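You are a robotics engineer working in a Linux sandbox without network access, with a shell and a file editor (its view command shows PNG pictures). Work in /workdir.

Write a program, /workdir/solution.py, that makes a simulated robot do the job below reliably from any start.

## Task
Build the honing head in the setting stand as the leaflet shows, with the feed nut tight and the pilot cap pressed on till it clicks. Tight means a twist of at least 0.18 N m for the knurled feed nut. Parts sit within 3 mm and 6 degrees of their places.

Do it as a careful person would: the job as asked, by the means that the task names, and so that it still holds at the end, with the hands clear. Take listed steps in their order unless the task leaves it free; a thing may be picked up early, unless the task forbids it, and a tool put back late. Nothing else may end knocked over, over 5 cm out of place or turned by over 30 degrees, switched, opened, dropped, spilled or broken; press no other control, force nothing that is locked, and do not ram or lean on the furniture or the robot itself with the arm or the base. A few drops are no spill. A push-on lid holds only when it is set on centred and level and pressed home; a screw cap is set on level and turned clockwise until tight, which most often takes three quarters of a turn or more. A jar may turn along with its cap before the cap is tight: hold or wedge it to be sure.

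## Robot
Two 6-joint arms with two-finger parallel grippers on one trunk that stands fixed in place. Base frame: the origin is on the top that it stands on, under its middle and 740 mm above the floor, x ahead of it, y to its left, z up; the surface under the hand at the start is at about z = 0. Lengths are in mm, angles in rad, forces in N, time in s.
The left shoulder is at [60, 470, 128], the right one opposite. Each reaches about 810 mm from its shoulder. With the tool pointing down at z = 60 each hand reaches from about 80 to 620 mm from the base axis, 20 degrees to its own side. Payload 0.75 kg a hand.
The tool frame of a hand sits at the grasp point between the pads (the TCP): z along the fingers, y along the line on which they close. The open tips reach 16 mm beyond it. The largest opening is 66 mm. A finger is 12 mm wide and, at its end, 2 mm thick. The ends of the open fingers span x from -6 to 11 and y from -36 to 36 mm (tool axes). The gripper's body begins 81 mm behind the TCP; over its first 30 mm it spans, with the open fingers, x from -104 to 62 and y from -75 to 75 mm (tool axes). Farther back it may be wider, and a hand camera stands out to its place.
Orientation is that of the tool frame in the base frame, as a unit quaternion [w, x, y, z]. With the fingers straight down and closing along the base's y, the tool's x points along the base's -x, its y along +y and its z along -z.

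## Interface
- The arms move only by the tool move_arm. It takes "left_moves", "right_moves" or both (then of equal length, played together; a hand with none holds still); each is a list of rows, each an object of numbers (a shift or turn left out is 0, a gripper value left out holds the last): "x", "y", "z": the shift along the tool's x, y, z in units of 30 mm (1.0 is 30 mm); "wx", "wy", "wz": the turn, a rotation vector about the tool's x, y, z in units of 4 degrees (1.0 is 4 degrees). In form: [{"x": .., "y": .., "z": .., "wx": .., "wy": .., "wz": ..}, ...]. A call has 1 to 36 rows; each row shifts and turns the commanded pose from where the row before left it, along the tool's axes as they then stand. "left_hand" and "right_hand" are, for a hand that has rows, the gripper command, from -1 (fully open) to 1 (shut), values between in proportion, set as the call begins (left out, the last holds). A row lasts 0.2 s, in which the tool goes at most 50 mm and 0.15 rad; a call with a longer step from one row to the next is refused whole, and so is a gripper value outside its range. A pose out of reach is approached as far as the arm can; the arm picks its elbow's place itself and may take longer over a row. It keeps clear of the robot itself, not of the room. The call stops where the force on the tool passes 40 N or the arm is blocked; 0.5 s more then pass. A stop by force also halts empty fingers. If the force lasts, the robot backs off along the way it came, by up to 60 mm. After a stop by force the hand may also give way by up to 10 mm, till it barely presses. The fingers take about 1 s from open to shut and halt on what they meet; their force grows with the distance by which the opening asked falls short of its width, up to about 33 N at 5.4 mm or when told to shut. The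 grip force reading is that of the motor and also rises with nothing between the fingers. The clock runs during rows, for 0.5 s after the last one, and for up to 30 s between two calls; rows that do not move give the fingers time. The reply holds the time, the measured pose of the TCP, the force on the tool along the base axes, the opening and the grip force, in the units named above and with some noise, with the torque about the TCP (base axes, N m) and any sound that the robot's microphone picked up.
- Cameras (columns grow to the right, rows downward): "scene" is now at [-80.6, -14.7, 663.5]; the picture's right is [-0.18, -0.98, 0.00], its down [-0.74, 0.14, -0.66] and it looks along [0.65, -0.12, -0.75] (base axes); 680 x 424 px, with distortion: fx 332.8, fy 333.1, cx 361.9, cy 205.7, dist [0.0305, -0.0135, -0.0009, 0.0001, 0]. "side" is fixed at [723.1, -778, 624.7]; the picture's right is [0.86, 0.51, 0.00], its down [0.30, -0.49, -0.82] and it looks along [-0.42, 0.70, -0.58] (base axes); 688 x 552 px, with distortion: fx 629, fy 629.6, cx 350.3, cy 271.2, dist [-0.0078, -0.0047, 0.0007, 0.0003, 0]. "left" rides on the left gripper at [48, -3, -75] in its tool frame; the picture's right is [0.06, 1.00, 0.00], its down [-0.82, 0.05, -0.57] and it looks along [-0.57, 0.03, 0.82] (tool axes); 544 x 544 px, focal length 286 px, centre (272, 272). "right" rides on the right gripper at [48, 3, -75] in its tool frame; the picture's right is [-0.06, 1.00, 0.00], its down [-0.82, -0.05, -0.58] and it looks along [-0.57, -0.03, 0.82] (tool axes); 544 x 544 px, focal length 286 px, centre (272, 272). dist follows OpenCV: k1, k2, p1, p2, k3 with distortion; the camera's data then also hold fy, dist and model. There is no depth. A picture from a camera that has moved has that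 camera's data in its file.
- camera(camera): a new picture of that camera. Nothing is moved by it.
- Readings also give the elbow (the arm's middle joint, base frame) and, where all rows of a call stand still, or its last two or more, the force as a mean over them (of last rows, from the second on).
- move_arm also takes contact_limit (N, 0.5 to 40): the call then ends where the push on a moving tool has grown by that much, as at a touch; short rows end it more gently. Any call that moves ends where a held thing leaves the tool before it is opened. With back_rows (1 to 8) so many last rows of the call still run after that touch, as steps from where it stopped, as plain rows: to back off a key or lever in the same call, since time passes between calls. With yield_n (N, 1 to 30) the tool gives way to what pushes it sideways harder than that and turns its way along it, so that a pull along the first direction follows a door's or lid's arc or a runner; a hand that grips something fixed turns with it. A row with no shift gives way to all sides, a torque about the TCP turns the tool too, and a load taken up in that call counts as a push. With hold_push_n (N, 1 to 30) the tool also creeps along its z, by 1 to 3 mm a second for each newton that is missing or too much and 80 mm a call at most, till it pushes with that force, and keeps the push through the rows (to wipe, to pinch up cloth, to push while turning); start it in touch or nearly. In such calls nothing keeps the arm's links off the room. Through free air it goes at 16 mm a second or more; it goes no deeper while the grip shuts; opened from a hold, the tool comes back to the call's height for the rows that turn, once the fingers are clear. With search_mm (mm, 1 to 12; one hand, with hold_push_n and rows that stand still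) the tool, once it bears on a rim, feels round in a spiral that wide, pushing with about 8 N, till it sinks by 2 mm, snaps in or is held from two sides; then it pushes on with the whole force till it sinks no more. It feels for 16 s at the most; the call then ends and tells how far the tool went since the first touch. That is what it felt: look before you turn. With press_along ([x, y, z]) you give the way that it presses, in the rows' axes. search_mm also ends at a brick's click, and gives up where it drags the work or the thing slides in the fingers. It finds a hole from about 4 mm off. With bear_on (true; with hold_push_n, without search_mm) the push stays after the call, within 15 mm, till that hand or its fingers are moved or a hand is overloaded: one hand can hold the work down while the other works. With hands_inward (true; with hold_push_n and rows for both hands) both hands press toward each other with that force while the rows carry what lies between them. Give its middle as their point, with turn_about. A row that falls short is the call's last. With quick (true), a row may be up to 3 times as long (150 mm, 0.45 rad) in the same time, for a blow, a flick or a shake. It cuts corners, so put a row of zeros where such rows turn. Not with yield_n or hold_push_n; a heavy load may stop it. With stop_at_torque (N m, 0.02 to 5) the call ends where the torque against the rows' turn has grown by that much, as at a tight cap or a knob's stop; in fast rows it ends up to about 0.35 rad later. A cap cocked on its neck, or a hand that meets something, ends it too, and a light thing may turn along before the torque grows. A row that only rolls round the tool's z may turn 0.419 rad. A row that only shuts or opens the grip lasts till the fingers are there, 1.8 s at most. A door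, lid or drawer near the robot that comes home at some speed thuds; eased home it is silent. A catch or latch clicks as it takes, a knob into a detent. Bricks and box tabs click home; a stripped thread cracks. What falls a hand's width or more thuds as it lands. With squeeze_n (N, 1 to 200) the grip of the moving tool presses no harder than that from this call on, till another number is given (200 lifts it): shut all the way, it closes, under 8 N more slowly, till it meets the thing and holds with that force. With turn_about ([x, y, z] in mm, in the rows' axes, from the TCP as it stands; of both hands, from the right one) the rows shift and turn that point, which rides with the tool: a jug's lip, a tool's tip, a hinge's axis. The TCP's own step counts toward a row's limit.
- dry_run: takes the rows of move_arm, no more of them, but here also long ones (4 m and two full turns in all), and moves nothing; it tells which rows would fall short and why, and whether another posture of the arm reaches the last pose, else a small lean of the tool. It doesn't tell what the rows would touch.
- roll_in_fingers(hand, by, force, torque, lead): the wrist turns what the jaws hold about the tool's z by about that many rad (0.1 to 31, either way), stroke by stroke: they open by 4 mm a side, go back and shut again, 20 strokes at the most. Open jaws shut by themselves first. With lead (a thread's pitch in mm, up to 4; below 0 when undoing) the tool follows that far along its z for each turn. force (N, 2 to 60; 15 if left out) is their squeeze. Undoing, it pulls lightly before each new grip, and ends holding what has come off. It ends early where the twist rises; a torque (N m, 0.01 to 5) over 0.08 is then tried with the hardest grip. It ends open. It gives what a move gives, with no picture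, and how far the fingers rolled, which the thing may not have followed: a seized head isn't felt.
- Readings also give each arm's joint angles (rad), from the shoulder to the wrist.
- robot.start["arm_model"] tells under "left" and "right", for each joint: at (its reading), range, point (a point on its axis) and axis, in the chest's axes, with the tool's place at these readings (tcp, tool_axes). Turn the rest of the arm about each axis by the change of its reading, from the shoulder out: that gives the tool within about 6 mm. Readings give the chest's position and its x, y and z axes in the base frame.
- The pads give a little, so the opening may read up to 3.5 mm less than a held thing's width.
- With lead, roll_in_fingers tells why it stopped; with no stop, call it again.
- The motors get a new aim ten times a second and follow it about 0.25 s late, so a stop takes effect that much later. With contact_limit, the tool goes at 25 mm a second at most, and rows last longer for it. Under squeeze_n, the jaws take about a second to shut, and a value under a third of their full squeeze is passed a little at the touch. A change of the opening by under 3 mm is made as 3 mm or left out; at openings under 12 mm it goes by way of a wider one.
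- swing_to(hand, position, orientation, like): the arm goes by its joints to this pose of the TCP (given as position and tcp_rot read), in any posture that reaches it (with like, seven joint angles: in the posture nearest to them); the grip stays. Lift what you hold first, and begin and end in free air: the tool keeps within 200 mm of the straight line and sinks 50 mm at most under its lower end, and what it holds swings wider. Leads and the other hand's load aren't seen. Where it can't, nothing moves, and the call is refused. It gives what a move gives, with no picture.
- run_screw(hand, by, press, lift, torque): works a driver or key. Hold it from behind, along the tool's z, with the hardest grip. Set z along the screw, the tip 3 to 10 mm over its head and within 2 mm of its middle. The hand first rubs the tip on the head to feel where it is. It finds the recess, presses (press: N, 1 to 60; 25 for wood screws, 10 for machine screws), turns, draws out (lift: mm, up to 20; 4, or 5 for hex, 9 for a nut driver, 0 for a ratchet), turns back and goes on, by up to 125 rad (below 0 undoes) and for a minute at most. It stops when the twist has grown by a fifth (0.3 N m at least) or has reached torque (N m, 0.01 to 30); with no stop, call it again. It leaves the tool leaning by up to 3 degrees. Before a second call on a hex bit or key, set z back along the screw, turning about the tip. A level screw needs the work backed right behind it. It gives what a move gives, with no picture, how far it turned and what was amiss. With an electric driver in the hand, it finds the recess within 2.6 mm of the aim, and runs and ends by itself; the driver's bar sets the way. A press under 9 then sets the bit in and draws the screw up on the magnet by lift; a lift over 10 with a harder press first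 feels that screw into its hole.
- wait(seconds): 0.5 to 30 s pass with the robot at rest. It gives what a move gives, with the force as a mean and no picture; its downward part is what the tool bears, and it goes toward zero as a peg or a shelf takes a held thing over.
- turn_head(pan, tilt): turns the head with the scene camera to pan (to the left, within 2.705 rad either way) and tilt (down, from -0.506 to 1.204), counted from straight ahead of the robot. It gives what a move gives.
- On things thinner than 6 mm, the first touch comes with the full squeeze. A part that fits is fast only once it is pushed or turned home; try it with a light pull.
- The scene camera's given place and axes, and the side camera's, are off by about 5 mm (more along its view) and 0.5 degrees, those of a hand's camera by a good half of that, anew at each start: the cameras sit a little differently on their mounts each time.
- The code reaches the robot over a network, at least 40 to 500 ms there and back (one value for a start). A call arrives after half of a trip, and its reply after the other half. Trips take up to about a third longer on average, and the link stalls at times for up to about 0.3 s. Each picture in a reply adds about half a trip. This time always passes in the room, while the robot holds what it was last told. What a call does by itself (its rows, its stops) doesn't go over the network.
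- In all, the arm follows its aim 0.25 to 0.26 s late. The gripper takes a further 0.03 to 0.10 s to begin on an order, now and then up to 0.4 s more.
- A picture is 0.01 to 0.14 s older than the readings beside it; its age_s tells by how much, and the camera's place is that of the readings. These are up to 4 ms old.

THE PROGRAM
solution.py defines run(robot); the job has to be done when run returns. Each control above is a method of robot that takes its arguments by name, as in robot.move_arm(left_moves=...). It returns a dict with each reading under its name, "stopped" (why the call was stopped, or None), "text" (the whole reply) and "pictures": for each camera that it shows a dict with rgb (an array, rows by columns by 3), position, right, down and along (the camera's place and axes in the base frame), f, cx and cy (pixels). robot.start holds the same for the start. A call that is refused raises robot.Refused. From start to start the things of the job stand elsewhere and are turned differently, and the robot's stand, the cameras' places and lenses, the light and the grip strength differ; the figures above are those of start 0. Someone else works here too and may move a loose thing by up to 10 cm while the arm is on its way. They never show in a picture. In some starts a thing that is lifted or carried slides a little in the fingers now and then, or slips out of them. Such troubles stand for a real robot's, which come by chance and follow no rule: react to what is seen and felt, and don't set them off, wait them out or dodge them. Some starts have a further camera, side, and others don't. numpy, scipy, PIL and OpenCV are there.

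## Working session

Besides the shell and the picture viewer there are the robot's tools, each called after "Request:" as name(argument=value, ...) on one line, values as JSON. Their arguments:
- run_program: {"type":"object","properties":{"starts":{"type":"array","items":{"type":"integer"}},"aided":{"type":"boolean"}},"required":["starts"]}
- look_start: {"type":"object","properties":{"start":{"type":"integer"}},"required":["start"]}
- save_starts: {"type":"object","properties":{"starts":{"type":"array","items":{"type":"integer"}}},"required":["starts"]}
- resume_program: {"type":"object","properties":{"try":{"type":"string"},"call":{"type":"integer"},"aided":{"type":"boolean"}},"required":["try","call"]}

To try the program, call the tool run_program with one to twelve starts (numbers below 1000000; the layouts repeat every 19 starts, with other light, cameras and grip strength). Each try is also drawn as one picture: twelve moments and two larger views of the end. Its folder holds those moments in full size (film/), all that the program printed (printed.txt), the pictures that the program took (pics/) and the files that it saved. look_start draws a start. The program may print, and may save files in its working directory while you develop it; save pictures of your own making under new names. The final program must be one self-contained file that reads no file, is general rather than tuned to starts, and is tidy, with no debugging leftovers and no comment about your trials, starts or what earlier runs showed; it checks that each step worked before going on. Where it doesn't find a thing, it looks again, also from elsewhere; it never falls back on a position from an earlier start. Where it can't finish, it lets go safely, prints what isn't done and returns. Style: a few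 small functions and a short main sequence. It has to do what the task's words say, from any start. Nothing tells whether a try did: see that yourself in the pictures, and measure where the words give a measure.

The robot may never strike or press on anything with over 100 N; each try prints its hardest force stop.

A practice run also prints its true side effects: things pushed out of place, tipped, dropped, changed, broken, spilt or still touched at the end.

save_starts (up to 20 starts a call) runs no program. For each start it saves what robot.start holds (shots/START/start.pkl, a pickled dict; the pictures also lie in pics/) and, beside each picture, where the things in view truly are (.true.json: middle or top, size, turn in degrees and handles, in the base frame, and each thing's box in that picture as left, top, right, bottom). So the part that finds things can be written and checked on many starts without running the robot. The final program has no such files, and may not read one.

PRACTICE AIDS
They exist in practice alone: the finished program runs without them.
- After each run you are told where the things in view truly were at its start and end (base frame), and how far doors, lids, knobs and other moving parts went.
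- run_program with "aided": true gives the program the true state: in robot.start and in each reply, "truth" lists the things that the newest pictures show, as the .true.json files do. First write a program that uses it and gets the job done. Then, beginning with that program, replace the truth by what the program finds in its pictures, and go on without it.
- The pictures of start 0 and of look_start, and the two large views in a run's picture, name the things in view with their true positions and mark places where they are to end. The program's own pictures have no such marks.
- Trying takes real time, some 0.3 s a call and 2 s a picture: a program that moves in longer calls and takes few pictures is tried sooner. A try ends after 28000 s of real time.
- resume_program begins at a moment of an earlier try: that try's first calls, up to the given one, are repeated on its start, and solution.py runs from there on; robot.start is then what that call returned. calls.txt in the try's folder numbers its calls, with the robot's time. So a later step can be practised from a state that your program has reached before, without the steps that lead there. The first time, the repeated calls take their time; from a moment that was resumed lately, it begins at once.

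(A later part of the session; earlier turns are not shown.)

View /workdir/runs/050_start351/film.png

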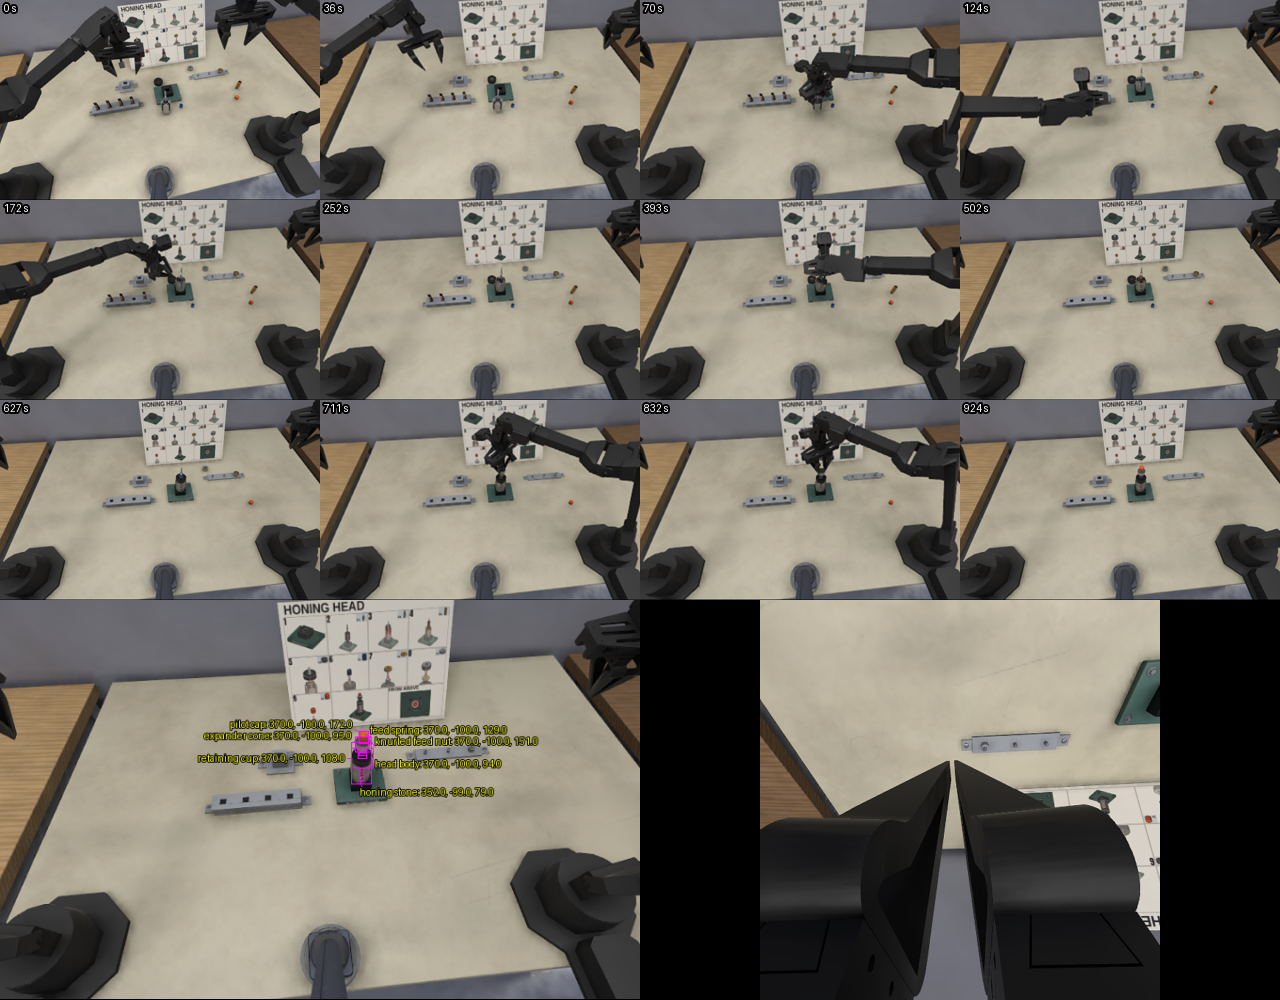

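View /workdir/runs/050_start353/film.png

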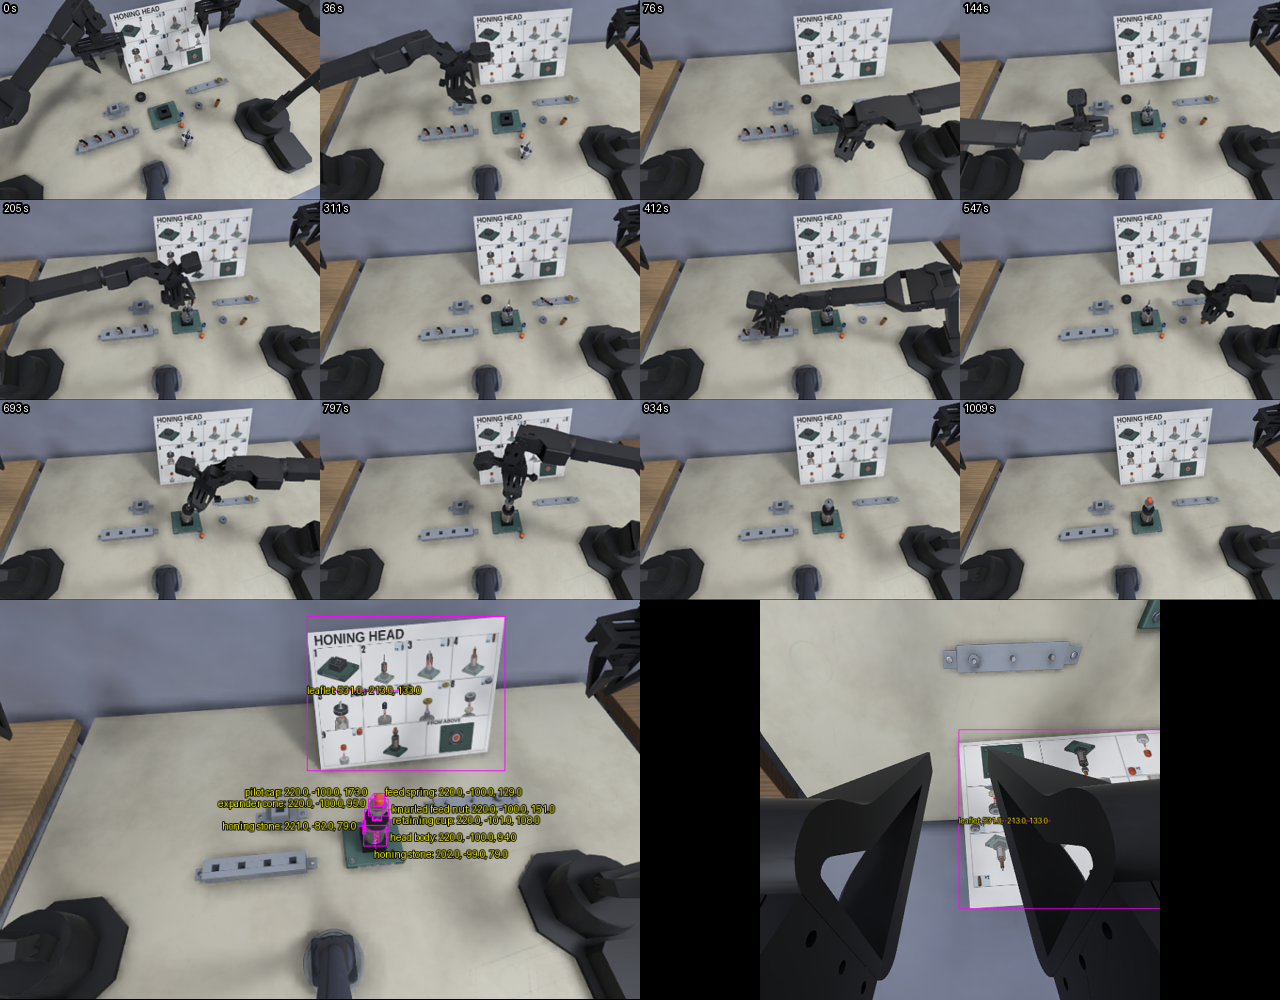

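```bash
cd /workdir; for d in runs/049_* runs/050_*; do echo "== $d: $(cmp -s $d/solution.py solution.py && echo same-file) | $(tr '\n' '|' < $d/printed.txt | cut -c1-300)"; done; head -5 runs/050_start353/calls.txt | cut -c1-250; grep -il -E "thud|snap|click" runs/050_*/calls.txt | head -20
```

```text
== runs/049_start331: same-file | setting in the nut: it is not where it was seen|done|
== runs/049_start332: same-file | done|
== runs/049_start333: same-file | done|
== runs/049_start334: same-file | done|
== runs/049_start335: same-file | done|
== runs/049_start336: same-file | done|
== runs/049_start337: same-file | done|
== runs/049_start338: same-file | setting in the nut: stopped in row 6 (right hand): the held thing left the tool; the commanded pose is now the measured one|done|
== runs/049_start339: same-file | done|
== runs/049_start340: same-file | setting in the spring: it is not where it was seen|done|
== runs/049_start341: same-file | done|
== runs/049_start342: same-file | done|
== runs/050_start343: same-file | setting in the nut: it is not where it was seen|done|
== runs/050_start344: same-file | done|
== runs/050_start345: same-file | done|
== runs/050_start346: same-file | done|
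== runs/050_start347: same-file | done|
== runs/050_start348: same-file | done|
== runs/050_start349: same-file | done|
== runs/050_start350: same-file | done|
== runs/050_start351: same-file | setting in the cone: stopped in row 3 (right hand): the held thing left the tool; the commanded pose is now the measured one|setting in the spring: it is not where it was seen|done|
== runs/050_start352: same-file | setting in the nut: it is not where it was seen|done|
== runs/050_start353: same-file | setting in the stone: it has left the fingers|setting in the stone: it is not where it was seen|setting in the cap: it is not where it was seen|done|
== runs/050_start354: same-file | done|
1 1.0 s move_arm
2 3.2 s swing_to
3 3.4 s camera
4 4.6 s move_arm
5 5.9 s swing_to
```

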